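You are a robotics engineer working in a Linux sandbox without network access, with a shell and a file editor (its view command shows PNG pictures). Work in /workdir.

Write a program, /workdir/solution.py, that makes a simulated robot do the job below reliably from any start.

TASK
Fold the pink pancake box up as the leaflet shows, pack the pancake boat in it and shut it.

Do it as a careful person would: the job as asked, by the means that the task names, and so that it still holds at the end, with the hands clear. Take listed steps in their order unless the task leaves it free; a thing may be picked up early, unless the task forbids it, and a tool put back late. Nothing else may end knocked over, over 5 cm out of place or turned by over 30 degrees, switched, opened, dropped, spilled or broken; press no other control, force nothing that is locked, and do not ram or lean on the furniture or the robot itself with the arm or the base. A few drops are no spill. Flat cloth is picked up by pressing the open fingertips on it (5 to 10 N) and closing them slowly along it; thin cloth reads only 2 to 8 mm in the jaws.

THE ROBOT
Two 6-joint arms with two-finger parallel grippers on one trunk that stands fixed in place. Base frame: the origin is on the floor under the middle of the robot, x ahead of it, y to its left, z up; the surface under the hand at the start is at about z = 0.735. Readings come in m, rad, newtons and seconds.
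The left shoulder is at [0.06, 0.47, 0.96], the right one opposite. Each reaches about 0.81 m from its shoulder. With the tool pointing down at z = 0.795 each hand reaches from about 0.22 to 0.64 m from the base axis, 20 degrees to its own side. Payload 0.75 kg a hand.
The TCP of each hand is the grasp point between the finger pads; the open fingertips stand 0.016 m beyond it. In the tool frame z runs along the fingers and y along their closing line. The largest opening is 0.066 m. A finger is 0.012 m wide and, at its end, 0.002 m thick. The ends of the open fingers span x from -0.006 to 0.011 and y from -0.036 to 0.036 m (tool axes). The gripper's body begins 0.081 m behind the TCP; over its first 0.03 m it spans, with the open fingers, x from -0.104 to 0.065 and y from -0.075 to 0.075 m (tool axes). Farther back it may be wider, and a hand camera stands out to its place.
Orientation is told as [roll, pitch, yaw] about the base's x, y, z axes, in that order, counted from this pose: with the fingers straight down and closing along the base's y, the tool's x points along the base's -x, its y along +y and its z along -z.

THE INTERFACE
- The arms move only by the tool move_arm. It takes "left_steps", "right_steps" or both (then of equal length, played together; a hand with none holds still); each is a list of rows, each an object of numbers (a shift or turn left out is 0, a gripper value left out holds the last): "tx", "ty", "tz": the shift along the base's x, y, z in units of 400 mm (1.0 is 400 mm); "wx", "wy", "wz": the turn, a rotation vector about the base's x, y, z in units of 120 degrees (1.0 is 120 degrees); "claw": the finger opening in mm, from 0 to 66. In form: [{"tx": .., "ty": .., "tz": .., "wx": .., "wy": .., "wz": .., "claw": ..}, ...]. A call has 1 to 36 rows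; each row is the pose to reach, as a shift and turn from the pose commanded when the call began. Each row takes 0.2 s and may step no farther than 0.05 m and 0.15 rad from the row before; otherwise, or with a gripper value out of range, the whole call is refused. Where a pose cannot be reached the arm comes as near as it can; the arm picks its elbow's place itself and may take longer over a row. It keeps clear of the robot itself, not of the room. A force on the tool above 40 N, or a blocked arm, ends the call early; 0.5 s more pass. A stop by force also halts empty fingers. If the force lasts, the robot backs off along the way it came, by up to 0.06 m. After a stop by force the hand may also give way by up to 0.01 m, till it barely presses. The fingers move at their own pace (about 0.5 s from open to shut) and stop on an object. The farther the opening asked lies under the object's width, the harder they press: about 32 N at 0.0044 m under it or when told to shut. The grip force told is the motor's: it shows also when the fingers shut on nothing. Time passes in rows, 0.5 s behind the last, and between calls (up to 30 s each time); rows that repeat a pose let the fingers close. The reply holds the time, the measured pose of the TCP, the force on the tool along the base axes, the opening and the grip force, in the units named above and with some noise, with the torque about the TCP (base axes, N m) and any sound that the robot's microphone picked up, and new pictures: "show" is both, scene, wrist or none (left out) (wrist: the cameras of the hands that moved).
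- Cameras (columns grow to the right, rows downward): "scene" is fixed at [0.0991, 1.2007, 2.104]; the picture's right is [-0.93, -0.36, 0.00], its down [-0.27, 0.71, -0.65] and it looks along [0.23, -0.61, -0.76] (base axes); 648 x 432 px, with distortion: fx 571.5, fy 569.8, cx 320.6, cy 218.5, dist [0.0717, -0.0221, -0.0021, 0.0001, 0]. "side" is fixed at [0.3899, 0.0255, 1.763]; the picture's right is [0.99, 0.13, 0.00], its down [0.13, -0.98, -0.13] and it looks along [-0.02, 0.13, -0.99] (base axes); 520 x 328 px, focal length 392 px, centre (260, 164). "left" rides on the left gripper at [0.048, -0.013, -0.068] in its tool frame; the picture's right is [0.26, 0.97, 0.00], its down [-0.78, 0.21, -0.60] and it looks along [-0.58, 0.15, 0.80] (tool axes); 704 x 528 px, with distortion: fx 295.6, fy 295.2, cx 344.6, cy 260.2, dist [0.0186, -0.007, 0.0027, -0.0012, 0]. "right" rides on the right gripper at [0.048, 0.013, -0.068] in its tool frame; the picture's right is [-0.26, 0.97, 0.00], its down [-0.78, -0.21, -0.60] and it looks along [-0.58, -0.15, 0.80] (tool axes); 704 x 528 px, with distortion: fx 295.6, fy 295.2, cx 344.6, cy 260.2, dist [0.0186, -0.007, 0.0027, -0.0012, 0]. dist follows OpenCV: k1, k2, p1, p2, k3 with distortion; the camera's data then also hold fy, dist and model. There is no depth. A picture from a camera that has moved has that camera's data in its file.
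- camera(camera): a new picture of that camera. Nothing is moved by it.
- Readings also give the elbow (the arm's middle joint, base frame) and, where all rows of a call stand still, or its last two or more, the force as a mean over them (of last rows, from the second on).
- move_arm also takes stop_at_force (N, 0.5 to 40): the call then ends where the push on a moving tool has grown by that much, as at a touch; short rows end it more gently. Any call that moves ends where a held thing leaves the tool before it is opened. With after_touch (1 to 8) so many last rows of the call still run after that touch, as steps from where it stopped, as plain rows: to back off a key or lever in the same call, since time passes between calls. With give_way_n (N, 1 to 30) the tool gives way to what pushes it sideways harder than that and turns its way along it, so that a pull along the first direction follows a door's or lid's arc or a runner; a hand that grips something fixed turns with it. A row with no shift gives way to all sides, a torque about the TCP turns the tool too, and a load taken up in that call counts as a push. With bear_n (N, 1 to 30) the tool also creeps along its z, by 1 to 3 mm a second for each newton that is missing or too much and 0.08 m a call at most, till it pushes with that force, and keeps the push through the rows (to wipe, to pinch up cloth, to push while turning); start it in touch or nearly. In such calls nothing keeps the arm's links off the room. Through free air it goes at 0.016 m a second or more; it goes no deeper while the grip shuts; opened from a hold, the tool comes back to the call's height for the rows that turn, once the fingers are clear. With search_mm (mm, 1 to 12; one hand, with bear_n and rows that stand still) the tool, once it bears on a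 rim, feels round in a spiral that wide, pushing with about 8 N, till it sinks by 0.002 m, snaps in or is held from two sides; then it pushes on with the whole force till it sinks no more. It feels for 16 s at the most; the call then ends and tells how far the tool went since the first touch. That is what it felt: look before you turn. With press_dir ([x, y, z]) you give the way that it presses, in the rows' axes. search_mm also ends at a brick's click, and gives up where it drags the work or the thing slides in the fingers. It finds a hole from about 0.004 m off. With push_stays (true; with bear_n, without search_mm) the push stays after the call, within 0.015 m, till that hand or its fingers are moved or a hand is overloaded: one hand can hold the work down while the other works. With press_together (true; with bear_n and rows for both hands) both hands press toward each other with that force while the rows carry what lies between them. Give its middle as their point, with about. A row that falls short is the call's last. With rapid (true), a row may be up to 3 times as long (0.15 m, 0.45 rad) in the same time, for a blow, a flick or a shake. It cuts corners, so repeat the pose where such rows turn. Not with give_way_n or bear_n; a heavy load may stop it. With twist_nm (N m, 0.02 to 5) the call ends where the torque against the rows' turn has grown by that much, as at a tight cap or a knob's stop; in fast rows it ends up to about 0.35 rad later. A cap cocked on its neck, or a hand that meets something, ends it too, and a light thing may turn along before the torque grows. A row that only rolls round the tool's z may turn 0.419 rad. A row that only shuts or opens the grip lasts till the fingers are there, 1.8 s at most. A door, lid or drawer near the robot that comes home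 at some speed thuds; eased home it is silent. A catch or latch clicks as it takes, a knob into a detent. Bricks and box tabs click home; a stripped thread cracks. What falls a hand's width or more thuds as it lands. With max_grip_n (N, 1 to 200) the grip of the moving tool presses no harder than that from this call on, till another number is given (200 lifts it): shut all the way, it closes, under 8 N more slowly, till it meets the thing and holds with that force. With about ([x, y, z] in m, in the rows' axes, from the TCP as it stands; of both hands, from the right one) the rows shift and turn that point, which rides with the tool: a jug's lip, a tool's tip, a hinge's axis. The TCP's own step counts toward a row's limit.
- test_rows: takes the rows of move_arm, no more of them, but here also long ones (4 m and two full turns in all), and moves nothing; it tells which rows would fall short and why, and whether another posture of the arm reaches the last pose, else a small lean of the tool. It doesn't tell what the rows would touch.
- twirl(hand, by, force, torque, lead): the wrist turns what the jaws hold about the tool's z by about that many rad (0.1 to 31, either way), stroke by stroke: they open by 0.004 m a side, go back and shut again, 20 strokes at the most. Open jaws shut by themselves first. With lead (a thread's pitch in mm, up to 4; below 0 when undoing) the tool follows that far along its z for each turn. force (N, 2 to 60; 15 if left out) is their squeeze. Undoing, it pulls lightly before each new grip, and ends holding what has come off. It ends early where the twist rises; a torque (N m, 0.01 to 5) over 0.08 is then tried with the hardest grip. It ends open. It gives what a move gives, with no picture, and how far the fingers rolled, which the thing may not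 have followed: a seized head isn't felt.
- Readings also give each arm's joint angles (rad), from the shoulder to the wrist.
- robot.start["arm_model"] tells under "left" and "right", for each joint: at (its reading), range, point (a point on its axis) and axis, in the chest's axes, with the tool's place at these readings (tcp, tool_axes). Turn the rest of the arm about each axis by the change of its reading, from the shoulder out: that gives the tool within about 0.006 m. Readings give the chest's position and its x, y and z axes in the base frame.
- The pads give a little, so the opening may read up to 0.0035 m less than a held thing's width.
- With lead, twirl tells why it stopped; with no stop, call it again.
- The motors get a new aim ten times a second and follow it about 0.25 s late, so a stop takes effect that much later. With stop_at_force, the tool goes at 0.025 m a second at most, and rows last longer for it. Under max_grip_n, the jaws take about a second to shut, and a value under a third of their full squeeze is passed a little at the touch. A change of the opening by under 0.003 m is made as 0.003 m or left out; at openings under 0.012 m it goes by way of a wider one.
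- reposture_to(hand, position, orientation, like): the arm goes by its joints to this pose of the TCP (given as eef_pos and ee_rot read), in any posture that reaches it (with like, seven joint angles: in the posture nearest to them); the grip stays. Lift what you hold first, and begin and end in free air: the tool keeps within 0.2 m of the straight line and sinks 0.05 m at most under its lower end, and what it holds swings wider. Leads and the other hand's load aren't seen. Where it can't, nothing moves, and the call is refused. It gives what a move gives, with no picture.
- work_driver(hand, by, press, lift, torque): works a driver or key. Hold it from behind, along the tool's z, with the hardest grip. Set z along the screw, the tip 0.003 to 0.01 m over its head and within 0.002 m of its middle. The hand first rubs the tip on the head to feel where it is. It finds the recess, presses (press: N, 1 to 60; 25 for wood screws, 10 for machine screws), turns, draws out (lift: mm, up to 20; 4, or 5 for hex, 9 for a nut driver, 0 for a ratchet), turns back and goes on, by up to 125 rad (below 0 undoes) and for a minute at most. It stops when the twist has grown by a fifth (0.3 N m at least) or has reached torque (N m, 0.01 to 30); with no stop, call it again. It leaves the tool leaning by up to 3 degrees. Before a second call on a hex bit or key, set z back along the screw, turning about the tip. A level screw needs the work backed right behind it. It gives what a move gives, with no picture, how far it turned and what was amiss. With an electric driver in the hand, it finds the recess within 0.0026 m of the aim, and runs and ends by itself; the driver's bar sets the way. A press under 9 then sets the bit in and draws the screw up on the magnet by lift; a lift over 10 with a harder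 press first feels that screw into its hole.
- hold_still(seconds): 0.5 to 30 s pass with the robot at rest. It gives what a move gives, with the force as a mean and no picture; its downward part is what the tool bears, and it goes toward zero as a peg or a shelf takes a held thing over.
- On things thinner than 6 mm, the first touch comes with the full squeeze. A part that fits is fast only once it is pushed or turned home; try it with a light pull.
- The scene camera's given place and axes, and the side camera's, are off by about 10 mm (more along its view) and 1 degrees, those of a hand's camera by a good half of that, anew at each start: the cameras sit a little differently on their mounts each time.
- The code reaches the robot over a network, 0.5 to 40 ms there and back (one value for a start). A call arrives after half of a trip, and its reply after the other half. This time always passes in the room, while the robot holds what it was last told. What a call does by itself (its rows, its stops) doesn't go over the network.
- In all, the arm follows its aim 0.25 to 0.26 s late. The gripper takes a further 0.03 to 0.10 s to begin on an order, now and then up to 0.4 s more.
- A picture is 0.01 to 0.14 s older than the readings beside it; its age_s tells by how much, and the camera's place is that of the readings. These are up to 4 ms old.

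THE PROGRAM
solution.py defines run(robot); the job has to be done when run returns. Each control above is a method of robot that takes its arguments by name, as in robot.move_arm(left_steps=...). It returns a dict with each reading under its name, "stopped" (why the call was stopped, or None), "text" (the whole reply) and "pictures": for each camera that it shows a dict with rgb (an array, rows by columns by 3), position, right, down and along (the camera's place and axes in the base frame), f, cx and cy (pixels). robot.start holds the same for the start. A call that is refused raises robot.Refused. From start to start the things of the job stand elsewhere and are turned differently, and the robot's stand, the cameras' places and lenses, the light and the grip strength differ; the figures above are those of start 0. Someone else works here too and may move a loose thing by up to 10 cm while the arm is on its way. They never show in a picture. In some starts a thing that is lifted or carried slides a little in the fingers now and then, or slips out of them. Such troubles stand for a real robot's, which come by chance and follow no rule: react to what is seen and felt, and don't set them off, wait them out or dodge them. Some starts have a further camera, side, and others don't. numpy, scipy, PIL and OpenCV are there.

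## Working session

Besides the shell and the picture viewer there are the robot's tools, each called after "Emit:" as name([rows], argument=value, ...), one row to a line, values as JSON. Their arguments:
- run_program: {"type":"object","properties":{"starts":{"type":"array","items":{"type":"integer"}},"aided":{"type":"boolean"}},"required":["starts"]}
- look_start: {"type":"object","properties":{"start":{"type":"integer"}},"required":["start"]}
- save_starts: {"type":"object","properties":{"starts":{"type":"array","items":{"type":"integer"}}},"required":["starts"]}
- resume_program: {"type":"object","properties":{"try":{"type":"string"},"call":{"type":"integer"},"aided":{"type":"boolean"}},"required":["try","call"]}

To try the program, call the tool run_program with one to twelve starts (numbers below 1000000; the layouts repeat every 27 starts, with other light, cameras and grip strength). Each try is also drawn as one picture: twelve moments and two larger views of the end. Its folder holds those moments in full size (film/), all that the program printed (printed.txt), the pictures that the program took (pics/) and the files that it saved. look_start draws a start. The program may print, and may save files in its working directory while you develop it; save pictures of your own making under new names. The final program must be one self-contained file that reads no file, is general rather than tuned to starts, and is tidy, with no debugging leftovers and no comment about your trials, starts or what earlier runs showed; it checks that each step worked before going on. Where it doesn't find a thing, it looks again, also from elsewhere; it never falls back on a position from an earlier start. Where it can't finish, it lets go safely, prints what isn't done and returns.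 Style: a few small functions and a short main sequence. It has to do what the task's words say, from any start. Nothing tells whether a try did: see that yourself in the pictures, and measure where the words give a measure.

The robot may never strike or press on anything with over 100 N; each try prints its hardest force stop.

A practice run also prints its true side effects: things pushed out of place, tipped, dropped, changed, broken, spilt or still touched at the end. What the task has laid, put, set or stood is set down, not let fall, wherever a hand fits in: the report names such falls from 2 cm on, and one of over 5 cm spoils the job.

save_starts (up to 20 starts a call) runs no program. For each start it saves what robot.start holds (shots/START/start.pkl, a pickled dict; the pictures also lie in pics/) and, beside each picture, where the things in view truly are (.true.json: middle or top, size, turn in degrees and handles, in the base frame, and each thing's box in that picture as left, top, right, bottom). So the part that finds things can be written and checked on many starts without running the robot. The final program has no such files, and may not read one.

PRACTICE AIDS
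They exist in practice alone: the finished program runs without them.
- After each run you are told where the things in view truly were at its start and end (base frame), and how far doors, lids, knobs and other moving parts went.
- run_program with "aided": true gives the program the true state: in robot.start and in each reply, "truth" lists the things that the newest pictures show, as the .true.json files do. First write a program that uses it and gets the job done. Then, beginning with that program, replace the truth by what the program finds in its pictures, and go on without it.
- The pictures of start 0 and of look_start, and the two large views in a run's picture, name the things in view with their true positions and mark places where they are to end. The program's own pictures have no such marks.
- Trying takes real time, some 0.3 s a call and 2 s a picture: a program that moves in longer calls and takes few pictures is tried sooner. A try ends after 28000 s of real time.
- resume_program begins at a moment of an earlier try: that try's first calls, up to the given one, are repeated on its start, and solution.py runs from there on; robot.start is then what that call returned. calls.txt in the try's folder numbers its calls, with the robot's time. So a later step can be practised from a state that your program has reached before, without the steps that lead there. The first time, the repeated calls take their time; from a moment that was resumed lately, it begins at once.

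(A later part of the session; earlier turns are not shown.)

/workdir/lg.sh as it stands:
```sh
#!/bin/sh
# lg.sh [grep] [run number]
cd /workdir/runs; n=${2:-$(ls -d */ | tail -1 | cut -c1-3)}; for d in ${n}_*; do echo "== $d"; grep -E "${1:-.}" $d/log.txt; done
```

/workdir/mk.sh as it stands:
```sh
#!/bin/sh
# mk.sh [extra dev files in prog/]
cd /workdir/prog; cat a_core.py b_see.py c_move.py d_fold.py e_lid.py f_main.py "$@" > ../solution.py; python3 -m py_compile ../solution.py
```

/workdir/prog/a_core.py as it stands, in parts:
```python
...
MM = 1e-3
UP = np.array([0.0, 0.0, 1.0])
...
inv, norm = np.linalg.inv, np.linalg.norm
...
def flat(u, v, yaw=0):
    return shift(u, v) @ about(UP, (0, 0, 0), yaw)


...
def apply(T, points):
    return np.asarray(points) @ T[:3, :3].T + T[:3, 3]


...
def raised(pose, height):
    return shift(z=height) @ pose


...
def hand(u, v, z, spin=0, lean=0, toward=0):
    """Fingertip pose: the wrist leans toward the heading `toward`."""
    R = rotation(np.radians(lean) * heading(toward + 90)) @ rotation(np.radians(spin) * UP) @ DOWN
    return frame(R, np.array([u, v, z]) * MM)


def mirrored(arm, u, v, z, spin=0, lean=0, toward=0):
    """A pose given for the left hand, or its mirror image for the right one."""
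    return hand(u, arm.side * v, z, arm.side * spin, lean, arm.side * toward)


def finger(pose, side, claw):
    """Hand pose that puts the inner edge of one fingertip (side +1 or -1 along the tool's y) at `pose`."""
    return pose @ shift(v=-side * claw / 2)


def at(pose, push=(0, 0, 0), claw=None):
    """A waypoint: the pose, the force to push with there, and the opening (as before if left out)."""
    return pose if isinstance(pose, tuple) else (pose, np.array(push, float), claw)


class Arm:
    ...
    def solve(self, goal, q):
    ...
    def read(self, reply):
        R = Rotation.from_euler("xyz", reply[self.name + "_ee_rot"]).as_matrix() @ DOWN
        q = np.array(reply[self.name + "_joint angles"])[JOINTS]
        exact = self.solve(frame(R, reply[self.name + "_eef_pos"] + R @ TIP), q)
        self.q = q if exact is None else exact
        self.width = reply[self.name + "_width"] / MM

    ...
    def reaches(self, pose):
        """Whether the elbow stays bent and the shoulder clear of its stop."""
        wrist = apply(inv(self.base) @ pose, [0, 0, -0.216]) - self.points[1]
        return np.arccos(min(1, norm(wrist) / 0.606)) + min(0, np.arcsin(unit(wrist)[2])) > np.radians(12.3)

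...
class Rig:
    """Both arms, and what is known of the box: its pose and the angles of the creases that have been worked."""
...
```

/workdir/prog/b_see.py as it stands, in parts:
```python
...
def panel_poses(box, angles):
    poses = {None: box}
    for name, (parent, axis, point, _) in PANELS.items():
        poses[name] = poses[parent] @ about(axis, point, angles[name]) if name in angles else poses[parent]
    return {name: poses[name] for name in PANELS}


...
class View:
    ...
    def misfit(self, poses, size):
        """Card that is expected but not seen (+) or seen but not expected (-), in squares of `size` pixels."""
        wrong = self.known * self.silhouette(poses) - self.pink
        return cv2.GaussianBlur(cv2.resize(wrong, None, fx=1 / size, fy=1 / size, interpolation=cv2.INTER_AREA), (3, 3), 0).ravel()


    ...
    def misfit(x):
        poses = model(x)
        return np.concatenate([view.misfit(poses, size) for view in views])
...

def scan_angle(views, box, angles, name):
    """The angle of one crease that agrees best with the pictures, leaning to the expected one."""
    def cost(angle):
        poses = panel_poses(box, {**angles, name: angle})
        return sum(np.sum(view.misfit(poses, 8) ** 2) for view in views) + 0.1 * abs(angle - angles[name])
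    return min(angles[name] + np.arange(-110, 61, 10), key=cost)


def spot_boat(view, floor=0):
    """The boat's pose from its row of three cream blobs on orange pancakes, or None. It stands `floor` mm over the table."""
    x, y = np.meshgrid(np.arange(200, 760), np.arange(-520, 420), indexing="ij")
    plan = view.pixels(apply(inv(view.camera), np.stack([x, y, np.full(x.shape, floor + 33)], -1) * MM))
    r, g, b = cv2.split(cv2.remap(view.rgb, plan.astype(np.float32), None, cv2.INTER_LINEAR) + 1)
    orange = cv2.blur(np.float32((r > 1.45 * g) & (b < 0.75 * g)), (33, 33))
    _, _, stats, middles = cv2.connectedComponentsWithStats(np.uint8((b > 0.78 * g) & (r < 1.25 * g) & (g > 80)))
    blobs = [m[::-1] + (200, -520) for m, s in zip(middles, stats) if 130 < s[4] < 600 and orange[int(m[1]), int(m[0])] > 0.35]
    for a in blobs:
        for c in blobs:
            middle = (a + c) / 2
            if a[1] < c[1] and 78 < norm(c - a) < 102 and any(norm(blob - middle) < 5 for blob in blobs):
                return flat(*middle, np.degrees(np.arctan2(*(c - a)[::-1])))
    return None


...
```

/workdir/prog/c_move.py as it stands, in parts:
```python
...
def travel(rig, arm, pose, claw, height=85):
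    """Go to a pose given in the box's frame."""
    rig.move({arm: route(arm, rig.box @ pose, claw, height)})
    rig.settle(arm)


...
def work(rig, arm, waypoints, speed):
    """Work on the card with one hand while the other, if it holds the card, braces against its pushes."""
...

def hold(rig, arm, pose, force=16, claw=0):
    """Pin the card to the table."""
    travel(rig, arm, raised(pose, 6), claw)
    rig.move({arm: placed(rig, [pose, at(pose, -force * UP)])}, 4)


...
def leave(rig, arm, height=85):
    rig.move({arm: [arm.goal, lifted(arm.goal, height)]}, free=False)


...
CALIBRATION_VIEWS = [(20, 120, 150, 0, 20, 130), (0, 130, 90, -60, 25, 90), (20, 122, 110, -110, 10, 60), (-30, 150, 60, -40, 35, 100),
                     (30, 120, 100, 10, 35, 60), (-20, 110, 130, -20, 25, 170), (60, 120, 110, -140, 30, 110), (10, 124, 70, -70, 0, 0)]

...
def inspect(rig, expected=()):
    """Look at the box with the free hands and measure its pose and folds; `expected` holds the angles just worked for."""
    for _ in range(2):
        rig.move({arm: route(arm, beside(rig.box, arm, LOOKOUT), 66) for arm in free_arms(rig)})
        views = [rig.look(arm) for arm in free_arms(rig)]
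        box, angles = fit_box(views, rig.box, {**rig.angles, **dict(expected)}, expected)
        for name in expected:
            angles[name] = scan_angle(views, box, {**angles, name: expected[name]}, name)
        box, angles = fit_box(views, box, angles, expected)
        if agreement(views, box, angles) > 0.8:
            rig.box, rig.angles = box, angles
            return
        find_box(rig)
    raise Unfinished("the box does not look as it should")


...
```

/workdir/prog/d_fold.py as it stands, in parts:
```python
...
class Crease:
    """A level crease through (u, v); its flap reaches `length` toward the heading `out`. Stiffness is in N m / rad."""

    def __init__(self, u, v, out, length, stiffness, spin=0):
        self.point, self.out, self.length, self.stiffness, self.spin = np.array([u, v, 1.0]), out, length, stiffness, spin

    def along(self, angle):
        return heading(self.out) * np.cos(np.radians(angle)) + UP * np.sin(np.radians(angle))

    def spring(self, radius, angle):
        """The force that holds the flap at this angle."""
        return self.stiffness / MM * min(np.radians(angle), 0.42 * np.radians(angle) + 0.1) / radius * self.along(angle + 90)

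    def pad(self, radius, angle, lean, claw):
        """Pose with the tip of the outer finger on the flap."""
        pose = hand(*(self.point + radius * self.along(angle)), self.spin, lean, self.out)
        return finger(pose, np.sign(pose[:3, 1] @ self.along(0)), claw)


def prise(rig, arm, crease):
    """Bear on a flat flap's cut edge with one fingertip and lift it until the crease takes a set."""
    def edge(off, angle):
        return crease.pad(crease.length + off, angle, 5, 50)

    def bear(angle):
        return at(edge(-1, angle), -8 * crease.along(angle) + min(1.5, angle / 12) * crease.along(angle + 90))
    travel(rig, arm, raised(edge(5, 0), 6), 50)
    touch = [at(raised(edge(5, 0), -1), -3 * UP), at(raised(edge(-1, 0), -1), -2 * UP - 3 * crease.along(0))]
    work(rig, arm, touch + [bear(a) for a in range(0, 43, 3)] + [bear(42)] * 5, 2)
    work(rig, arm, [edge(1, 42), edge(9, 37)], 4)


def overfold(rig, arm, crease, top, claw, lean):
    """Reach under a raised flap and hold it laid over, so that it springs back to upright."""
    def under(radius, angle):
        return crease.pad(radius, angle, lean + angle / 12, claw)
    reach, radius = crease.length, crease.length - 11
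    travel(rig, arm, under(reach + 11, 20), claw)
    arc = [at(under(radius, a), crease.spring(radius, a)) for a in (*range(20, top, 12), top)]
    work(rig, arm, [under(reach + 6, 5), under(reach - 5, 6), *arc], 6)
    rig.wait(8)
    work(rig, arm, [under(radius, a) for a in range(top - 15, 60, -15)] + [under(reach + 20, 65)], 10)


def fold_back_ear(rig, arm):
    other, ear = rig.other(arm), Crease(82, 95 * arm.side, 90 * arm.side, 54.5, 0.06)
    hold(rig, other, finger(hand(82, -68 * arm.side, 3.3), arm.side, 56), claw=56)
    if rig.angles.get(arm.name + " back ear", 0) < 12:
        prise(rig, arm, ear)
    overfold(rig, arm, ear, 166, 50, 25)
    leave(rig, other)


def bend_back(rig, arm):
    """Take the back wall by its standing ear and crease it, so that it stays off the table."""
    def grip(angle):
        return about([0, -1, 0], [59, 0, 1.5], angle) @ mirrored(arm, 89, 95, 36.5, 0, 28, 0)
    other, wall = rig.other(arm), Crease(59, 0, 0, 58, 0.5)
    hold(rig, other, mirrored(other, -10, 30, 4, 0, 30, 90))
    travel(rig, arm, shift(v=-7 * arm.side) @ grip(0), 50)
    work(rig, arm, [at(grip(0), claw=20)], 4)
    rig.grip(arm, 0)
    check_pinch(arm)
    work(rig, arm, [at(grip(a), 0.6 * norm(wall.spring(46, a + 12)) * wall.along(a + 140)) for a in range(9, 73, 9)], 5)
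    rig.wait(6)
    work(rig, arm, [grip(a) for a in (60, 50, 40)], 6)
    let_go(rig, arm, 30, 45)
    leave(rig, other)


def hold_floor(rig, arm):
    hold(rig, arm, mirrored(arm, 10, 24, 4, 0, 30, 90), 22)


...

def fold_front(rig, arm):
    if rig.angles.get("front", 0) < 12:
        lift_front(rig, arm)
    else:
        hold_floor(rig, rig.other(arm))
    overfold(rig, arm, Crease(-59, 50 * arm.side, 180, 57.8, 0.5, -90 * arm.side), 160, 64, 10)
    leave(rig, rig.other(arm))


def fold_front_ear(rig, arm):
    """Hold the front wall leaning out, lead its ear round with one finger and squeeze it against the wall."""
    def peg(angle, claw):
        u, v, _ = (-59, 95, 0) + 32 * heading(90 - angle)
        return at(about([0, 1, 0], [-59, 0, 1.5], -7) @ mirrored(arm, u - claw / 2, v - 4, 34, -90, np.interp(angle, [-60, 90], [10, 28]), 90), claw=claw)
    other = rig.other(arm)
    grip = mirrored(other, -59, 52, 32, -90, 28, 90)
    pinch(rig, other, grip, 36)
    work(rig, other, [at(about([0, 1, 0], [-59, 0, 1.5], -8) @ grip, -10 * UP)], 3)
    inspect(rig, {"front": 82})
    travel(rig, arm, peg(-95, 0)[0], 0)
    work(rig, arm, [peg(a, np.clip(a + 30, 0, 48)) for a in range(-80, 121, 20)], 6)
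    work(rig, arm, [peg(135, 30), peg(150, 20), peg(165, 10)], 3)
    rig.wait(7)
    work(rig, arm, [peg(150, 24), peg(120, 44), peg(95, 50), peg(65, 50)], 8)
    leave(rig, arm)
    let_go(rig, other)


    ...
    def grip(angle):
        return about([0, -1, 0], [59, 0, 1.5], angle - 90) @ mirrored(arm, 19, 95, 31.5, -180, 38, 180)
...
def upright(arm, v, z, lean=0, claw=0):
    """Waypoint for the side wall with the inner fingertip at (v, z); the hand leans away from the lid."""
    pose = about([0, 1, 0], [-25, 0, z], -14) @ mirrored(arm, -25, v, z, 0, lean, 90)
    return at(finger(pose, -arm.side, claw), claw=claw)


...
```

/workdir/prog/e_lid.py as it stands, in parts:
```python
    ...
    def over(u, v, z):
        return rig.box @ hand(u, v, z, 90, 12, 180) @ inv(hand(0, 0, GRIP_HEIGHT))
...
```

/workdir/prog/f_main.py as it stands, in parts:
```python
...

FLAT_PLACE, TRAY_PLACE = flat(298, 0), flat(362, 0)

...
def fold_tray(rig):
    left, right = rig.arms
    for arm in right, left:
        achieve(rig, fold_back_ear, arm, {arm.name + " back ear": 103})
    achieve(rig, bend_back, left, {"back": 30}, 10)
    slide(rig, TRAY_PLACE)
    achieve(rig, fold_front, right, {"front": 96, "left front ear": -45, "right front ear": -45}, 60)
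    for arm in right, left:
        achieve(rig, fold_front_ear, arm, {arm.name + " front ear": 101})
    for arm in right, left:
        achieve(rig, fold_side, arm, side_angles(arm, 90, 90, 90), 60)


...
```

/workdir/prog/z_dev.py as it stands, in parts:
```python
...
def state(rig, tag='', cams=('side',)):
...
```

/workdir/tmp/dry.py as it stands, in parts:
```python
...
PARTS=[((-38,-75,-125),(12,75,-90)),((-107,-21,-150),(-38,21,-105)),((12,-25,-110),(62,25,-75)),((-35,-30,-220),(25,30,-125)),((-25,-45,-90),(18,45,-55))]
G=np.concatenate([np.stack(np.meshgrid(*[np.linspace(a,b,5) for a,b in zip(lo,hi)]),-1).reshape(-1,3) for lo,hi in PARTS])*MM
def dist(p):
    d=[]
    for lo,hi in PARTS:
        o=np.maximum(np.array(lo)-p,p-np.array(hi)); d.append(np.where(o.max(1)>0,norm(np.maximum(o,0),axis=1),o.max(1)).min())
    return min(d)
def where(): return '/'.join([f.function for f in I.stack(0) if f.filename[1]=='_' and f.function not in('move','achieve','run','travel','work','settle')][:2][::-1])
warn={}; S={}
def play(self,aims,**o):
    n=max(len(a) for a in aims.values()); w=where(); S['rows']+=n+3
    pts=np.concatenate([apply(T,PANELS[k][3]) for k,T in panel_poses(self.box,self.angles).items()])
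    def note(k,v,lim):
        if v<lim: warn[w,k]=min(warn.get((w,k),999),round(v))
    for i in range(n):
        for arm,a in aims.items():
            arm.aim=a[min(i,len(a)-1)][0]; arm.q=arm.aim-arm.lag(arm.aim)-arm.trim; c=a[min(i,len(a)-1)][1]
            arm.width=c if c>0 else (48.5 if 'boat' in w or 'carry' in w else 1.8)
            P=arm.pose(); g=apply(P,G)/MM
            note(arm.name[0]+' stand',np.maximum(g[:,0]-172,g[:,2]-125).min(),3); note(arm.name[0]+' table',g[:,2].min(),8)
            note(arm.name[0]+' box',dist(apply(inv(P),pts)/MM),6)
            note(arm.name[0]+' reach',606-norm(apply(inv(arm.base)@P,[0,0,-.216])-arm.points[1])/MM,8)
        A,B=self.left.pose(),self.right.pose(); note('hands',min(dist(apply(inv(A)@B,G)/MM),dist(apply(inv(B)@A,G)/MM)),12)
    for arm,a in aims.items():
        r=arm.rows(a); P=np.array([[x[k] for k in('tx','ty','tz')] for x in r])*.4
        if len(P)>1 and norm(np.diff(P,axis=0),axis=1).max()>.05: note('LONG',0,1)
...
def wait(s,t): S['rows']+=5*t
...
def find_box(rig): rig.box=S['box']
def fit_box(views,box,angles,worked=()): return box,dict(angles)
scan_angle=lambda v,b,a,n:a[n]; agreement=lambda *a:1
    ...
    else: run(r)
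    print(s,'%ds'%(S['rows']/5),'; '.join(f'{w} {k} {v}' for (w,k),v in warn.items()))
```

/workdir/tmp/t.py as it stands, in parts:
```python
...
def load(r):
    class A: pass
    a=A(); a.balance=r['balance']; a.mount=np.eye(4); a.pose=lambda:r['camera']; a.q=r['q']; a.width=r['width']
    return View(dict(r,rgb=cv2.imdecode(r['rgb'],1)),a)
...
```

View /workdir/tmp/a.png

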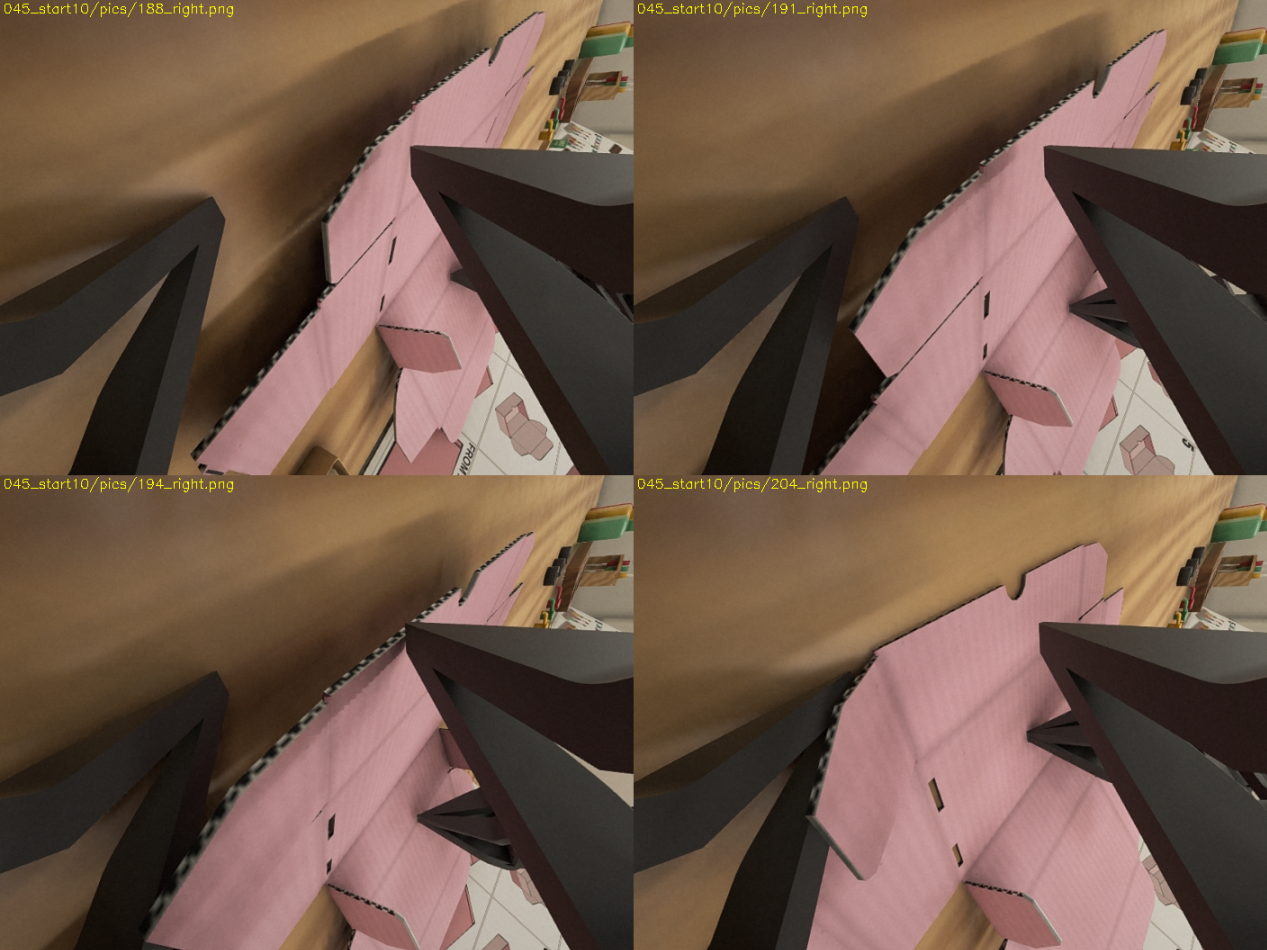

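```bash
cd /workdir
python3 - <<'E'
import re
p='prog/d_fold.py'; s=open(p).read()
a=s.index('def overfold'); b=s.index('def fold_back_ear')
s=s[:a]+'''def overfold(rig, arm, crease, top):
    """With a finger under a flap, lay it over and hold it there, so that it springs back to upright."""
    radius = crease.length - 11
    work(rig, arm, [at(crease.under(radius, a), crease.spring(radius, a)) for a in (*range(20, top, 12), top)], 6)
    rig.wait(8)
    work(rig, arm, [crease.under(radius, a) for a in range(top - 15, 60, -15)] + [crease.under(radius + 31, 65)], 10)


'''+s[b:]
s=s.replace('''    overfold(rig, arm, ear, 166, 50, 25)
''','''    travel(rig, arm, ear.under(65.5, 20), ear.claw)
    work(rig, arm, [ear.under(60.5, 5), ear.under(49.5, 6)], 6)
    overfold(rig, arm, ear, 166)
''')
s=s.replace('''    def __init__(self, u, v, out, length, stiffness, spin=0):
        self.point, self.out, self.length, self.stiffness, self.spin = np.array([u, v, 1.0]), out, length, stiffness, spin
''','''    def __init__(self, u, v, out, length, stiffness, spin=0, lean=25, claw=50):
        self.point, self.out, self.length, self.stiffness = np.array([u, v, 1.0]), out, length, stiffness
        self.spin, self.lean, self.claw = spin, lean, claw
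''')
s=s.replace('''    def pad(self, radius, angle, lean, claw):
        """Pose with the tip of the outer finger on the flap."""
        pose = hand(*(self.point + radius * self.along(angle)), self.spin, lean, self.out)
        return finger(pose, np.sign(pose[:3, 1] @ self.along(0)), claw)
''','''    def pad(self, radius, angle, lean):
        """Pose with the tip of the outer finger on the flap."""
        pose = hand(*(self.point + radius * self.along(angle)), self.spin, lean, self.out)
        return finger(pose, np.sign(pose[:3, 1] @ self.along(0)), self.claw)

    def under(self, radius, angle):
        return self.pad(radius, angle, self.lean + angle / 12)
''')
s=s.replace('crease.pad(crease.length + off, angle, 5, 50)','crease.pad(crease.length + off, angle, 5)').replace('raised(edge(5, 0), 6), 50)','raised(edge(5, 0), 6), crease.claw)')
s=re.sub(r'(side\.pad\([^\n]*?, (?:30|35)), 50\)',r'\1)',s)
a=s.index('def hold_floor'); b=s.index('def fold_front_ear')
s=s[:a]+'''def fold_front(rig, arm):
    """Rock the blank on its back crease, slip a finger under the front wall, pin the floor and lay the wall over."""
    def rocker(change):
        return hand(*(back.point + 48 * back.along(rig.angles["back"] + change) + 2.5 * UP), 0, 30, 90 * other.side)
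    other, back = rig.other(arm), Crease(59, -20 * arm.side, 0, 58, 0.5)
    front = Crease(-59, 50 * arm.side, 180, 57.8, 0.5, -90 * arm.side, 10, 64)
    travel(rig, arm, front.under(64, 12), front.claw)
    travel(rig, other, rocker(20), 0)
    work(rig, other, [rocker(-13)], 4)
    work(rig, arm, [front.under(47, 16)], 5)
    work(rig, other, [rocker(5), mirrored(other, 10, 24, 26, 0, 30, 90)], 8)
    hold(rig, other, mirrored(other, 10, 24, 4, 0, 30, 90), 22, 0, 22)
    overfold(rig, arm, front, 160)
    leave(rig, other)


'''+s[b:]
s=s.replace('for a in range(9, 73, 9)], 5)\n    rig.wait(6)\n    work(rig, arm, [grip(a) for a in (60, 50, 40)], 6)','for a in range(8, 89, 8)], 5)\n    rig.wait(8)\n    work(rig, arm, [grip(a) for a in (75, 62, 50)], 6)')
open(p,'w').write(s)
p='prog/c_move.py'; s=open(p).read()
s=s.replace('''def hold(rig, arm, pose, force=16, claw=0):
    """Pin the card to the table."""
    travel(rig, arm, raised(pose, 6), claw)''','''def hold(rig, arm, pose, force=16, claw=0, height=85):
    """Pin the card to the table."""
    travel(rig, arm, raised(pose, 6), claw, height)''')
s=s.replace('(60, 120, 110, -140, 30, 110)','(60, 120, 110, -125, 30, 110)')
s=s.replace('''        box, angles = fit_box(views, rig.box, {**rig.angles, **dict(expected)}, expected)
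        for name in expected:
            angles[name] = scan_angle(views, box, {**angles, name: expected[name]}, name)
        box, angles = fit_box(views, box, angles, expected)
''','''        box, angles = measure(views, rig.box, rig.angles, dict(expected))
''')
open(p,'w').write(s)
p='prog/b_see.py'; s=open(p).read()
a=s.index('def scan_angle'); b=s.index('def spot_boat')
s=s[:a]+'''def measure(views, box, before, expected):
    """The box's pose and angles after a step that may have brought creases to the `expected` angles, or not."""
    def cost(box, angles):
        poses = panel_poses(box, angles)
        return sum(np.sum(view.misfit(poses, 8) ** 2) for view in views) + 0.1 * sum(abs(angles[name] - expected[name]) for name in expected)

    def fit(start):
        place, angles = fit_box(views, box, start, expected)
        for name in expected:
            angles = min([angles] + [{**angles, name: expected[name] + change} for change in range(-110, 61, 10)], key=lambda a: cost(place, a))
        return fit_box(views, place, angles, expected)
    starts = [{**before, **expected}] + [{**dict.fromkeys(expected, 0), **before}] * bool(expected)
    return min(map(fit, starts), key=lambda found: cost(*found))


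'''+s[b:]
s=s.replace('(r > 1.45 * g)','(r > 1.37 * g)')
open(p,'w').write(s)
p='prog/f_main.py'; s=open(p).read()
s=s.replace('flat(362, 0)','flat(372, 0)').replace('{"back": 30}, 10)','{"back": 42}, 12)')
open(p,'w').write(s)
E
sed -i 's/^def fit_box(views,box,angles,worked=()): return box,dict(angles)/def measure(views,box,angles,expected): return box,{**angles,**expected}/' tmp/dry.py
grep -n "side.pad" prog/d_fold.py; cat tmp/t.py; python3 tmp/dry.py 10 21
```

```text
140:    arc = [at(side.pad(np.interp(a, [0, 60], [110, 92]), a, 35), side.spring(100, a)) for a in range(8, 65, 8)]
141:    work(rig, arm, [side.pad(135, 8, 30), side.pad(128, 2, 30), side.pad(110, 2, 30), *arc], 6)
143:    work(rig, arm, [side.pad(95, 45, 35), side.pad(100, 25, 35), side.pad(150, 20, 35)], 10)
import pickle,glob,json,sys
sys.path.insert(0,'/workdir/tmp')
import cam
for f in 'a_core b_see c_move'.split(): exec(open(f'/workdir/prog/{f}.py').read())
out=[]
for s in range(27):
    d=cam.load(f'/workdir/shots/{s}/pics/000_side.png'); T=cam.campose(d)
    x,y=np.meshgrid(np.arange(520,760),np.arange(-140,141),indexing='ij')
    m=cam.proj(d,T,np.stack([x,y,0*x+735],-1)*MM).astype(np.float32); im=cv2.remap(d['rgb'],m[...,0],m[...,1],1).astype(np.float32)*white_balance(d['rgb'])+1
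    w=cv2.erode(np.uint8((im[...,0]<1.15*im[...,1])&(im[...,2]>.8*im[...,1])&(im[...,1]>120)),np.ones((3,3)))
    f=lambda a:int(520+np.argmax(a.sum(1)>3)) if a.sum()>20 else 999
    out.append((f(w[:,55:226]),f(w),s))
print(sorted(out))
def load(r):
    class A: pass
    a=A(); a.balance=r['balance']; a.mount=np.eye(4); a.pose=lambda:r['camera']; a.q=r['q']; a.width=r['width']
    return View(dict(r,rgb=cv2.imdecode(r['rgb'],1)),a)
for f in sorted(glob.glob('/workdir/runs/044_start*/boat*.pkl')):
    view=load(pickle.load(open(f,'rb'))['view'])
    x, y = np.meshgrid(np.arange(200, 760), np.arange(-520, 420), indexing="ij")
    plan = view.pixels(apply(inv(view.camera), np.stack([x, y, np.full(x.shape, 33)], -1) * MM))
    r, g, b = cv2.split(cv2.remap(view.rgb, plan.astype(np.float32), None, cv2.INTER_LINEAR) + 1)
    _, _, stats, middles = cv2.connectedComponentsWithStats(np.uint8((b > 0.78 * g) & (r < 1.25 * g) & (g > 80)))
    o=''
    for m,s in zip(middles,stats):
        if 130<s[4]<600 and 380<m[1]+200<590 and -330<m[0]-520<-140:
            a=np.linspace(0,6.28,24); ring=[c[np.int32(m[1]+14*np.cos(a)),np.int32(m[0]+14*np.sin(a))] for c in(r,g,b)]
            o+=' (%d,%d a%d rg%.2f bg%.2f)'%(m[1]+200,m[0]-520,s[4],np.median(ring[0]/ring[1]),np.median(ring[2]/ring[1]))
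    print(f[20:-4],o)
The boat is packed and the box is shut.
10 780s fold_back_ear/hold r box 3; fold_back_ear/prise r box 3; fold_tray/fold_back_ear r box 3; fold_back_ear/overfold r box 3; fold_back_ear/leave r box 3; fold_tray/bend_back l stand -16; fold_tray/fold_front l box -9; fold_front/hold l box -7; fold_front/overfold l box -7; fold_front/overfold hands 5; fold_front/leave l box -7; fold_tray/fold_front_ear hands 8; fold_side/hold_back l box 3; lift_side/prise l box 3; fold_side/lift_side l box 3; fold_side/roll_side l box -5; fold_side/roll_side r box -5; roll_side/grip r box 5; roll_side/let_go r box 5; fold_side/press_tabs l box 3; fold_side/let_go l box 3; fill/set_lid_back l box -17; shut/hold r box 3; shut/crease_tuck r box 5; shut/lower_lid r box 5; shut/lower_lid l box -17; lower_lid/leave l box -15; shut/leave r box 5
The boat is packed and the box is shut.
21 825s fold_back_ear/hold r box 3; fold_back_ear/prise r box 3; fold_tray/fold_back_ear r box 3; fold_back_ear/overfold r box 3; fold_back_ear/leave r box 3; fold_tray/bend_back l stand -16; fold_tray/fold_front l box -9; fold_front/hold l box -7; fold_front/overfold l box -7; fold_front/overfold hands 5; fold_front/leave l box -7; fold_tray/fold_front_ear hands 8; fold_side/hold_back l box 3; lift_side/prise l box 3; fold_side/lift_side l box 3; fold_side/roll_side l box -5; fold_side/roll_side r box -5; roll_side/grip r box 5; roll_side/let_go r box 5; fold_side/press_tabs l box 3; fold_side/let_go l box 3; fill/set_lid_back l box -17; shut/hold r box 3; shut/crease_tuck r box 5; shut/lower_lid r box 5; shut/lower_lid l box -17; lower_lid/leave l box -15; shut/leave r box 5
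```

```bash
cd /workdir; python3 - <<'E'
p='prog/d_fold.py'; s=open(p).read()
a=s.index('def fold_front(rig'); b=s.index('def fold_front_ear')
s=s[:a]+'''def fold_front(rig, arm):
    """Rock the blank on its back crease, slip a finger under the front wall, pin the floor and lay the wall over."""
    def press(u, z):
        return mirrored(other, u, 40, z, 90, 22, 105)

    def rocker(change):
        return press(*(back.point + 48 * back.along(rig.angles["back"] + change) + 2.5 * UP)[::2])
    other, back = rig.other(arm), Crease(59, 0, 0, 58, 0.5)
    front = Crease(-59, 50 * arm.side, 180, 57.8, 0.5, 90 * arm.side, 10, 64)
    travel(rig, arm, front.under(64, 12), front.claw)
    travel(rig, other, rocker(20), 0)
    work(rig, other, [rocker(-13)], 4)
    work(rig, arm, [front.under(47, 16)], 5)
    work(rig, other, [rocker(10), press(16, 35)], 8)
    hold(rig, other, press(16, 4), 22, 0, 30)
    overfold(rig, arm, front, 160)
    leave(rig, other)


'''+s[b:]
s=s.replace('mirrored(arm, 89, 95, 36.5, 0, 28, 0)','mirrored(arm, 89, 95, 36.5, 0, 32, 0)').replace('for a in range(8, 89, 8)], 5)','for a in range(5, 86, 8)], 5)').replace('(75, 62, 50)','(72, 60, 48)')
open(p,'w').write(s)
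E
python3 tmp/dry.py 10 | tr ';' '\n' | grep -E "bend_back|fold_front|slide|drag|reach|stand|Not|Letting"
```

```text
 fold_tray/bend_back l stand 0
 fold_tray/fold_front l box 0
 fold_front/hold l box -4
 fold_front/overfold l box -4
 fold_front/overfold hands -1
 fold_front/leave l box -4
 fold_tray/fold_front_ear hands 8
```

```bash
cd /workdir; python3 - <<'E'
p='tmp/dry.py'; s=open(p).read()
s=s.replace('''def dist(p):
    d=[]
    for lo,hi in PARTS:
        o=np.maximum(np.array(lo)-p,p-np.array(hi)); d.append(np.where(o.max(1)>0,norm(np.maximum(o,0),axis=1),o.max(1)).min())
    return min(d)''','''PN='rail housing camera wrist knuckle'.split(); INFO={}
def dist(p):
    d=[]
    for n,(lo,hi) in zip(PN,PARTS):
        o=np.maximum(np.array(lo)-p,p-np.array(hi)); e=np.where(o.max(1)>0,norm(np.maximum(o,0),axis=1),o.max(1)); d.append((e.min(),n,e.argmin()))
    m=min(d); INFO['last']=m[1:]; return m[0]''')
s=s.replace('''        if v<lim: warn[w,k]=min(warn.get((w,k),999),round(v))''','''        if v<lim: warn[w,k]=min(warn.get((w,k),(999,)),(round(v),txt))''').replace('def note(k,v,lim):',"def note(k,v,lim,txt=''):")
s=s.replace("note(arm.name[0]+' box',dist(apply(inv(P),pts)/MM),6)","d=dist(apply(inv(P),pts)/MM); note(arm.name[0]+' box',d,6,INFO['last'][0]+'@'+str(np.int32(apply(inv(self.box),pts[INFO['last'][1]])/MM)))")
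s=s.replace("note('hands',min(dist(apply(inv(A)@B,G)/MM),dist(apply(inv(B)@A,G)/MM)),12)","d=dist(apply(inv(A)@B,G)/MM); i=INFO['last']; note('hands',d,12,'L'+i[0]+'/R'+PN[i[1]//125]+'@'+str(np.int32(apply(inv(self.box)@B,G[i[1]])/MM))); d=dist(apply(inv(B)@A,G)/MM); i=INFO['last']; note('hands',d,12,'R'+i[0]+'/L'+PN[i[1]//125]+'@'+str(np.int32(apply(inv(self.box)@A,G[i[1]])/MM)))")
s=s.replace("f'{w} {k} {v}'","f'{w} {k} {v[0]} {v[1]}'")
open(p,'w').write(s)
E
python3 tmp/dry.py 10 | tr ';' '\n' | grep -E "bend_back|fold_front|slide|drag|reach|stand|Not|Letting"
```

```text
 fold_tray/bend_back l stand 0 
 fold_tray/fold_front l box 0 knuckle@[52 84 67]
 fold_front/hold l box -4 knuckle@[44 84 60]
 fold_front/overfold l box -4 knuckle@[44 84 60]
 fold_front/overfold hands -1 Lcamera/Rcamera@[-15  11  98]
 fold_front/leave l box -4 knuckle@[44 84 60]
 fold_tray/fold_front_ear hands 8 Lhousing/Rhousing@[-103   -6  170]
```

```bash
cd /workdir; python3 - <<'E'
p='prog/d_fold.py'; s=open(p).read()
s=s.replace('spin=0, lean=25, claw=50):','claw=50, spin=0, lean=25, skew=0):').replace('self.spin, self.lean, self.claw = spin, lean, claw','self.claw, self.spin, self.lean, self.toward = claw, spin, lean, out + skew').replace('self.spin, lean, self.out)','self.spin, lean, self.toward)')
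s=s.replace('57.8, 0.5, 90 * arm.side, 10, 64)','57.8, 0.5, claw=64, spin=90 * arm.side, lean=13, skew=-40 * arm.side)')
s=s.replace('mirrored(other, u, 40, z, 90, 22, 105)','mirrored(other, u, 34, z, 90, 26, 120)').replace('press(16,','press(18,')
s=s.replace('mirrored(arm, 89, 95, 36.5, 0, 32, 0)','mirrored(arm, 89, 95, 36.5, 0, 34, 0)')
open(p,'w').write(s)
E
python3 tmp/dry.py 10 | tr ';' '\n' | grep -E "bend_back|fold_front|slide|drag|reach|stand|Not|Letting"; cat > prog/x.py <<'E'
RESUME,STOP=('044_start10',3),7
_work=work
def work(rig,arm,w,speed):
    _work(rig,arm,w,speed)
    if 'fold_front:' in where() or 'bend_back' in where(): state(rig,where().split('/')[-1],['side','right'] if 'fold_front:' in where() else ['side'])
E
./mk.sh z_dev.py x.py
```

```text
 fold_tray/bend_back l stand 3 
 fold_tray/fold_front l box 4 knuckle@[52 84 67]
 fold_front/hold l box 1 knuckle@[44 84 60]
 fold_front/overfold l box 1 knuckle@[44 84 60]
 fold_front/leave l box 1 knuckle@[44 84 60]
 fold_tray/fold_front_ear hands 8 Lhousing/Rhousing@[-103   -6  170]
```

Emit:
resume_program(try="044_start10", call=116, aided=true)

```text
start 10: the program ran to its end; ended at 326 s after 37 calls; force stops 0; side effects: none; picture: runs/046_start10/film.png
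truly, at the start (base frame, m): pink pancake box middle [0.305, 0.002, 0.736], turned -92.0 degrees; pancake boat middle [0.484, -0.24, 0.753], turned 55.0 degrees; pink pancake box inside top [0.309, 0.001, 0.738], turned -92.0 degrees; pink pancake box left outer wall middle [0.309, 0.129, 0.736], turned to -0.0 degrees (shut 90.0, open 0.0); pink pancake box left back ear middle [0.395, 0.12, 0.736], turned to 0.0 degrees (shut 90.0, open 0.0); pink pancake box left wall top middle [0.31, 0.161, 0.736], turned to 0.0 degrees (shut 90.0, open 0.0); pink pancake box left inner wall middle [0.311, 0.193, 0.736], turned to 0.0 degrees (shut 90.0, open 0.0); pink pancake box right inner wall middle [0.3, -0.19, 0.736], turned to 0.0 degrees (shut 90.0, open 0.0); pink pancake box back wall middle [0.393, -0.001, 0.736], turned to -0.0 degrees (shut 90.0, open 0.0); pink pancake box left front ear middle [0.222, 0.125, 0.736], turned to -0.0 degrees (shut 90.0, open 0.0); pink pancake box right wall top middle [0.301, -0.158, 0.736], turned to 0.0 degrees (shut 90.0, open 0.0); pink pancake box left lid wing middle [0.484, 0.105, 0.736], turned to 0.0 degrees (shut 90.0, open 0.0); pink pancake box right outer wall middle [0.302, -0.126, 0.736], turned to -0.0 degrees (shut 90.0, open 0.0); pink pancake box front wall middle [0.218, 0.004, 0.736], turned to 0.0 degrees (shut 90.0, open 0.0); pink pancake box right back ear middle [0.389, -0.122, 0.736], turned to 0.0 degrees (shut 90.0, open 0.0); pink pancake box lid middle [0.48, -0.003, 0.736], turned to -0.0 degrees (shut 90.0, open 0.0)
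truly, at the end (base frame, m): pink pancake box middle [0.303, -0.012, 0.737], turned -91.0 degrees; pancake boat middle [0.483, -0.253, 0.753], turned 90.0 degrees; pink pancake box inside top [0.307, -0.012, 0.738], turned -91.0 degrees; pink pancake box right wall top middle [0.3, -0.172, 0.737], turned to -0.0 degrees (shut 90.0, open 0.0); pink pancake box right inner wall middle [0.3, -0.204, 0.737], turned to -0.0 degrees (shut 90.0, open 0.0); pink pancake box left wall top middle [0.305, 0.148, 0.737], turned to 0.0 degrees (shut 90.0, open 0.0); pink pancake box left inner wall middle [0.306, 0.18, 0.737], turned to -0.0 degrees (shut 90.0, open 0.0); pink pancake box right outer wall middle [0.301, -0.139, 0.737], turned to 0.0 degrees (shut 90.0, open 0.0); pink pancake box left outer wall middle [0.305, 0.115, 0.737], turned to 0.1 degrees (shut 90.0, open 0.0); pink pancake box right back ear middle [0.388, -0.103, 0.762], turned to 102.7 degrees (shut 90.0, open 0.0); pink pancake box right front ear middle [0.214, -0.132, 0.737], turned to 0.0 degrees (shut 90.0, open 0.0); pink pancake box left back ear middle [0.391, 0.076, 0.762], turned to 102.7 degrees (shut 90.0, open 0.0); pink pancake box left front ear middle [0.218, 0.11, 0.737], turned to 0.2 degrees (shut 90.0, open 0.0); pink pancake box front wall middle [0.215, -0.011, 0.737], turned to 0.1 degrees (shut 90.0, open 0.0); pink pancake box back wall middle [0.391, -0.013, 0.736], turned to 0.0 degrees (shut 90.0, open 0.0); pink pancake box right lid wing middle [0.477, -0.123, 0.737], turned to 0.1 degrees (shut 90.0, open 0.0)
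truly, parts that move: pink pancake box left outer wall turns from 90 (shut) to 0 (open) degrees: -0 at the start, -0 to 0.2 on the way, 0.1 at the end; pink pancake box left back ear turns from 90 (shut) to 0 (open) degrees: 0 at the start, 0 to 172 on the way, 102.7 at the end; pink pancake box left wall top turns from 90 (shut) to 0 (open) degrees: 0 at the start, 0 to 0 on the way, 0 at the end; pink pancake box left inner wall turns from 90 (shut) to 0 (open) degrees: 0 at the start, 0 to 0 on the way, -0 at the end; pink pancake box right inner wall turns from 90 (shut) to 0 (open) degrees: 0 at the start, 0 to 0 on the way, -0 at the end; pink pancake box back wall turns from 90 (shut) to 0 (open) degrees: -0 at the start, -0 to -0 on the way, 0 at the end; pink pancake box left front ear turns from 90 (shut) to 0 (open) degrees: -0 at the start, -0 to 0.2 on the way, 0.2 at the end; pink pancake box right wall top turns from 90 (shut) to 0 (open) degrees: 0 at the start, 0 to 0 on the way, -0 at the end
Letting go: the left hand cannot reach [0.394 0.085 0.085]
Letting go: the left hand cannot reach [0.393 0.083 0.085]
Letting go: the left hand cannot reach [0.392 0.078 0.085]
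Letting go: bend back failed three times
```

```bash
cd /workdir; ./lg.sh; cat > tmp/ik.py <<'E'
import sys,pickle
for f in 'a_core b_see c_move d_fold e_lid f_main'.split(): exec(compile(open(f'/workdir/prog/{f}.py').read(),f,'exec'))
np.set_printoptions(suppress=True, linewidth=170)
class Fake: start=pickle.load(open('/workdir/shots/10/start.pkl','rb'))
rig=Rig(Fake); L,R=rig.arms
def show(arm,P,tag=''):
    q=arm.solve(inv(arm.base)@P,arm.q); w=apply(inv(arm.base)@P,[0,0,-.216])-arm.points[1]
    print(tag,None if q is None else np.degrees(q).round(),'reach %.0f'%(norm(w)/MM),arm.reaches(P))
E
python3 - <<'E'
exec(open('/workdir/tmp/ik.py').read())
print(np.degrees(L.limits).round())
for lean in (28,32,34):
  for z in (36.5,85):
    show(L,flat(302,1,-2)@mirrored(L,89,88,z,0,lean,0),(lean,z))
E
```

```text
== 046_start10
#116 0s STEP 3 bend_back
#121 253s RECOVER the left hand cannot reach [0.394 0.085 0.085]
#128 268s see[achieve] 0.98 box 301,-2,-1.8 err 0.0,0.1,0.0 b=-0(-0)
#133 279s RECOVER the left hand cannot reach [0.393 0.083 0.085]
#140 294s see[achieve] 0.98 box 301,-7,-1.5 err -0.5,0.1,-0.2 b=-0(-0)
#142 303s RECOVER the left hand cannot reach [0.392 0.078 0.085]
#149 317s see[achieve] 0.98 box 300,-14,-1.1 err -0.4,-0.2,0.2 b=-0(0)
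#149 317s FAILED bend back failed three times
#149 317s RECOVER bend back failed three times
[[-175.  175.]
 [-104.   70.]
 [   2.  178.]
 [-175.  175.]
 [-105.  126.]
 [-175.  175.]]
(28, 36.5) [41. 64. 41. 18. 97. 38.] reach 583 True
(28, 85) [ 41.  60.  40.  18. 102.  40.] reach 585 True
(32, 36.5) [ 41.  69.  33.  20. 104.  39.] reach 593 False
(32, 85) [ 41.  65.  31.  21. 109.  41.] reach 595 False
(34, 36.5) [ 40.  72.  27.  21. 108.  40.] reach 598 False
(34, 85) [ 40.  68.  25.  22. 113.  42.] reach 599 False
```

```bash
cd /workdir; python3 - <<'E'
p='prog/d_fold.py'; s=open(p).read()
s=s.replace('mirrored(arm, 89, 95, 36.5, 0, 34, 0)','mirrored(arm, 89, 95, 36.5, 0, 28, 0)').replace('for a in range(5, 86, 8)], 5)','for a in range(10, 83, 8)], 5)')
open(p,'w').write(s)
p='tmp/dry.py'; s=open(p).read()
s=s.replace("note(arm.name[0]+' reach',606-norm(apply(inv(arm.base)@P,[0,0,-.216])-arm.points[1])/MM,8)","note(arm.name[0]+' reach',606-norm(apply(inv(arm.base)@P,[0,0,-.216])-arm.points[1])/MM,12); lim=np.degrees(np.minimum(arm.q-arm.limits[:,0],arm.limits[:,1]-arm.q)); note(arm.name[0]+' limit',lim.min(),6,'q%d'%(lim.argmin()+1))")
open(p,'w').write(s)
E
python3 tmp/dry.py 10 | tr ';' '\n' | grep -E "limit|reach|stand|Not|Letting"; ./mk.sh z_dev.py x.py
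```

```text
 fold_tray/bend_back l stand 0 
```

Emit:
resume_program(try="044_start10", call=116, aided=true)

```text
start 10: the program ran to its end; ended at 541 s after 138 calls; force stops 1, the hardest at 40 N; side effects: none; picture: runs/047_start10/film.png
truly, at the start (base frame, m): pink pancake box middle [0.305, 0.002, 0.736], turned -92.0 degrees; pancake boat middle [0.484, -0.24, 0.753], turned 55.0 degrees; pink pancake box inside top [0.309, 0.001, 0.738], turned -92.0 degrees; pink pancake box left outer wall middle [0.309, 0.129, 0.736], turned to -0.0 degrees (shut 90.0, open 0.0); pink pancake box left back ear middle [0.395, 0.12, 0.736], turned to 0.0 degrees (shut 90.0, open 0.0); pink pancake box left wall top middle [0.31, 0.161, 0.736], turned to 0.0 degrees (shut 90.0, open 0.0); pink pancake box left inner wall middle [0.311, 0.193, 0.736], turned to 0.0 degrees (shut 90.0, open 0.0); pink pancake box right inner wall middle [0.3, -0.19, 0.736], turned to 0.0 degrees (shut 90.0, open 0.0); pink pancake box back wall middle [0.393, -0.001, 0.736], turned to -0.0 degrees (shut 90.0, open 0.0); pink pancake box left front ear middle [0.222, 0.125, 0.736], turned to -0.0 degrees (shut 90.0, open 0.0); pink pancake box right wall top middle [0.301, -0.158, 0.736], turned to 0.0 degrees (shut 90.0, open 0.0); pink pancake box left lid wing middle [0.484, 0.105, 0.736], turned to 0.0 degrees (shut 90.0, open 0.0); pink pancake box right outer wall middle [0.302, -0.126, 0.736], turned to -0.0 degrees (shut 90.0, open 0.0); pink pancake box front wall middle [0.218, 0.004, 0.736], turned to 0.0 degrees (shut 90.0, open 0.0); pink pancake box right back ear middle [0.389, -0.122, 0.736], turned to 0.0 degrees (shut 90.0, open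 0.0); pink pancake box lid middle [0.48, -0.003, 0.736], turned to -0.0 degrees (shut 90.0, open 0.0)
truly, at the end (base frame, m): pink pancake box middle [0.402, 0.0, 0.736], turned -75.0 degrees; pancake boat middle [0.513, -0.256, 0.753], turned 67.0 degrees; pink pancake box inside top [0.406, 0.001, 0.738], turned -75.0 degrees; pink pancake box right front ear middle [0.373, -0.133, 0.764], turned to -0.8 degrees (shut 90.0, open 0.0); pink pancake box left front ear middle [0.309, 0.101, 0.764], turned to -0.8 degrees (shut 90.0, open 0.0); pink pancake box left back ear middle [0.445, 0.111, 0.773], turned to 89.3 degrees (shut 90.0, open 0.0); pink pancake box left wall top middle [0.36, 0.155, 0.737], turned to 0.1 degrees (shut 90.0, open 0.0); pink pancake box left inner wall middle [0.352, 0.185, 0.737], turned to -0.0 degrees (shut 90.0, open 0.0); pink pancake box left outer wall middle [0.369, 0.123, 0.737], turned to 0.0 degrees (shut 90.0, open 0.0); pink pancake box right wall top middle [0.444, -0.154, 0.737], turned to 0.0 degrees (shut 90.0, open 0.0); pink pancake box right outer wall middle [0.436, -0.123, 0.737], turned to 0.0 degrees (shut 90.0, open 0.0); pink pancake box right inner wall middle [0.452, -0.185, 0.737], turned to -0.0 degrees (shut 90.0, open 0.0); pink pancake box left lid wing middle [0.529, 0.147, 0.793], turned to 0.2 degrees (shut 90.0, open 0.0); pink pancake box front wall middle [0.341, -0.016, 0.765], turned to 81.3 degrees (shut 90.0, open 0.0); pink pancake box right back ear middle [0.494, -0.067, 0.772], turned to 102.6 degrees (shut 90.0, open 0.0); pink pancake box back wall middle [0.484, 0.023, 0.751], turned to 29.3 degrees (shut 90.0, open 0.0)
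truly, parts that move: pink pancake box left outer wall turns from 90 (shut) to 0 (open) degrees: -0 at the start, -0 to 0.8 on the way, 0 at the end; pink pancake box left back ear turns from 90 (shut) to 0 (open) degrees: 0 at the start, 0 to 102.9 on the way, 89.3 at the end; pink pancake box left wall top turns from 90 (shut) to 0 (open) degrees: 0 at the start, 0 to 0.1 on the way, 0.1 at the end; pink pancake box left inner wall turns from 90 (shut) to 0 (open) degrees: 0 at the start, 0 to 0 on the way, -0 at the end; pink pancake box right inner wall turns from 90 (shut) to 0 (open) degrees: 0 at the start, 0 to 0 on the way, -0 at the end; pink pancake box back wall turns from 90 (shut) to 0 (open) degrees: -0 at the start, -0 to 67.5 on the way, 29.3 at the end; pink pancake box left front ear turns from 90 (shut) to 0 (open) degrees: -0 at the start, -12.2 to 0.2 on the way, -0.8 at the end; pink pancake box right wall top turns from 90 (shut) to 0 (open) degrees: 0 at the start, 0 to 0.1 on the way, 0 at the end
Letting go: stopped in row 24 (left hand): the force on the tool passed its limit at 40 N (the readings are from after the stop); the commanded pose is now the measured one
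Letting go: fold front failed three times
```

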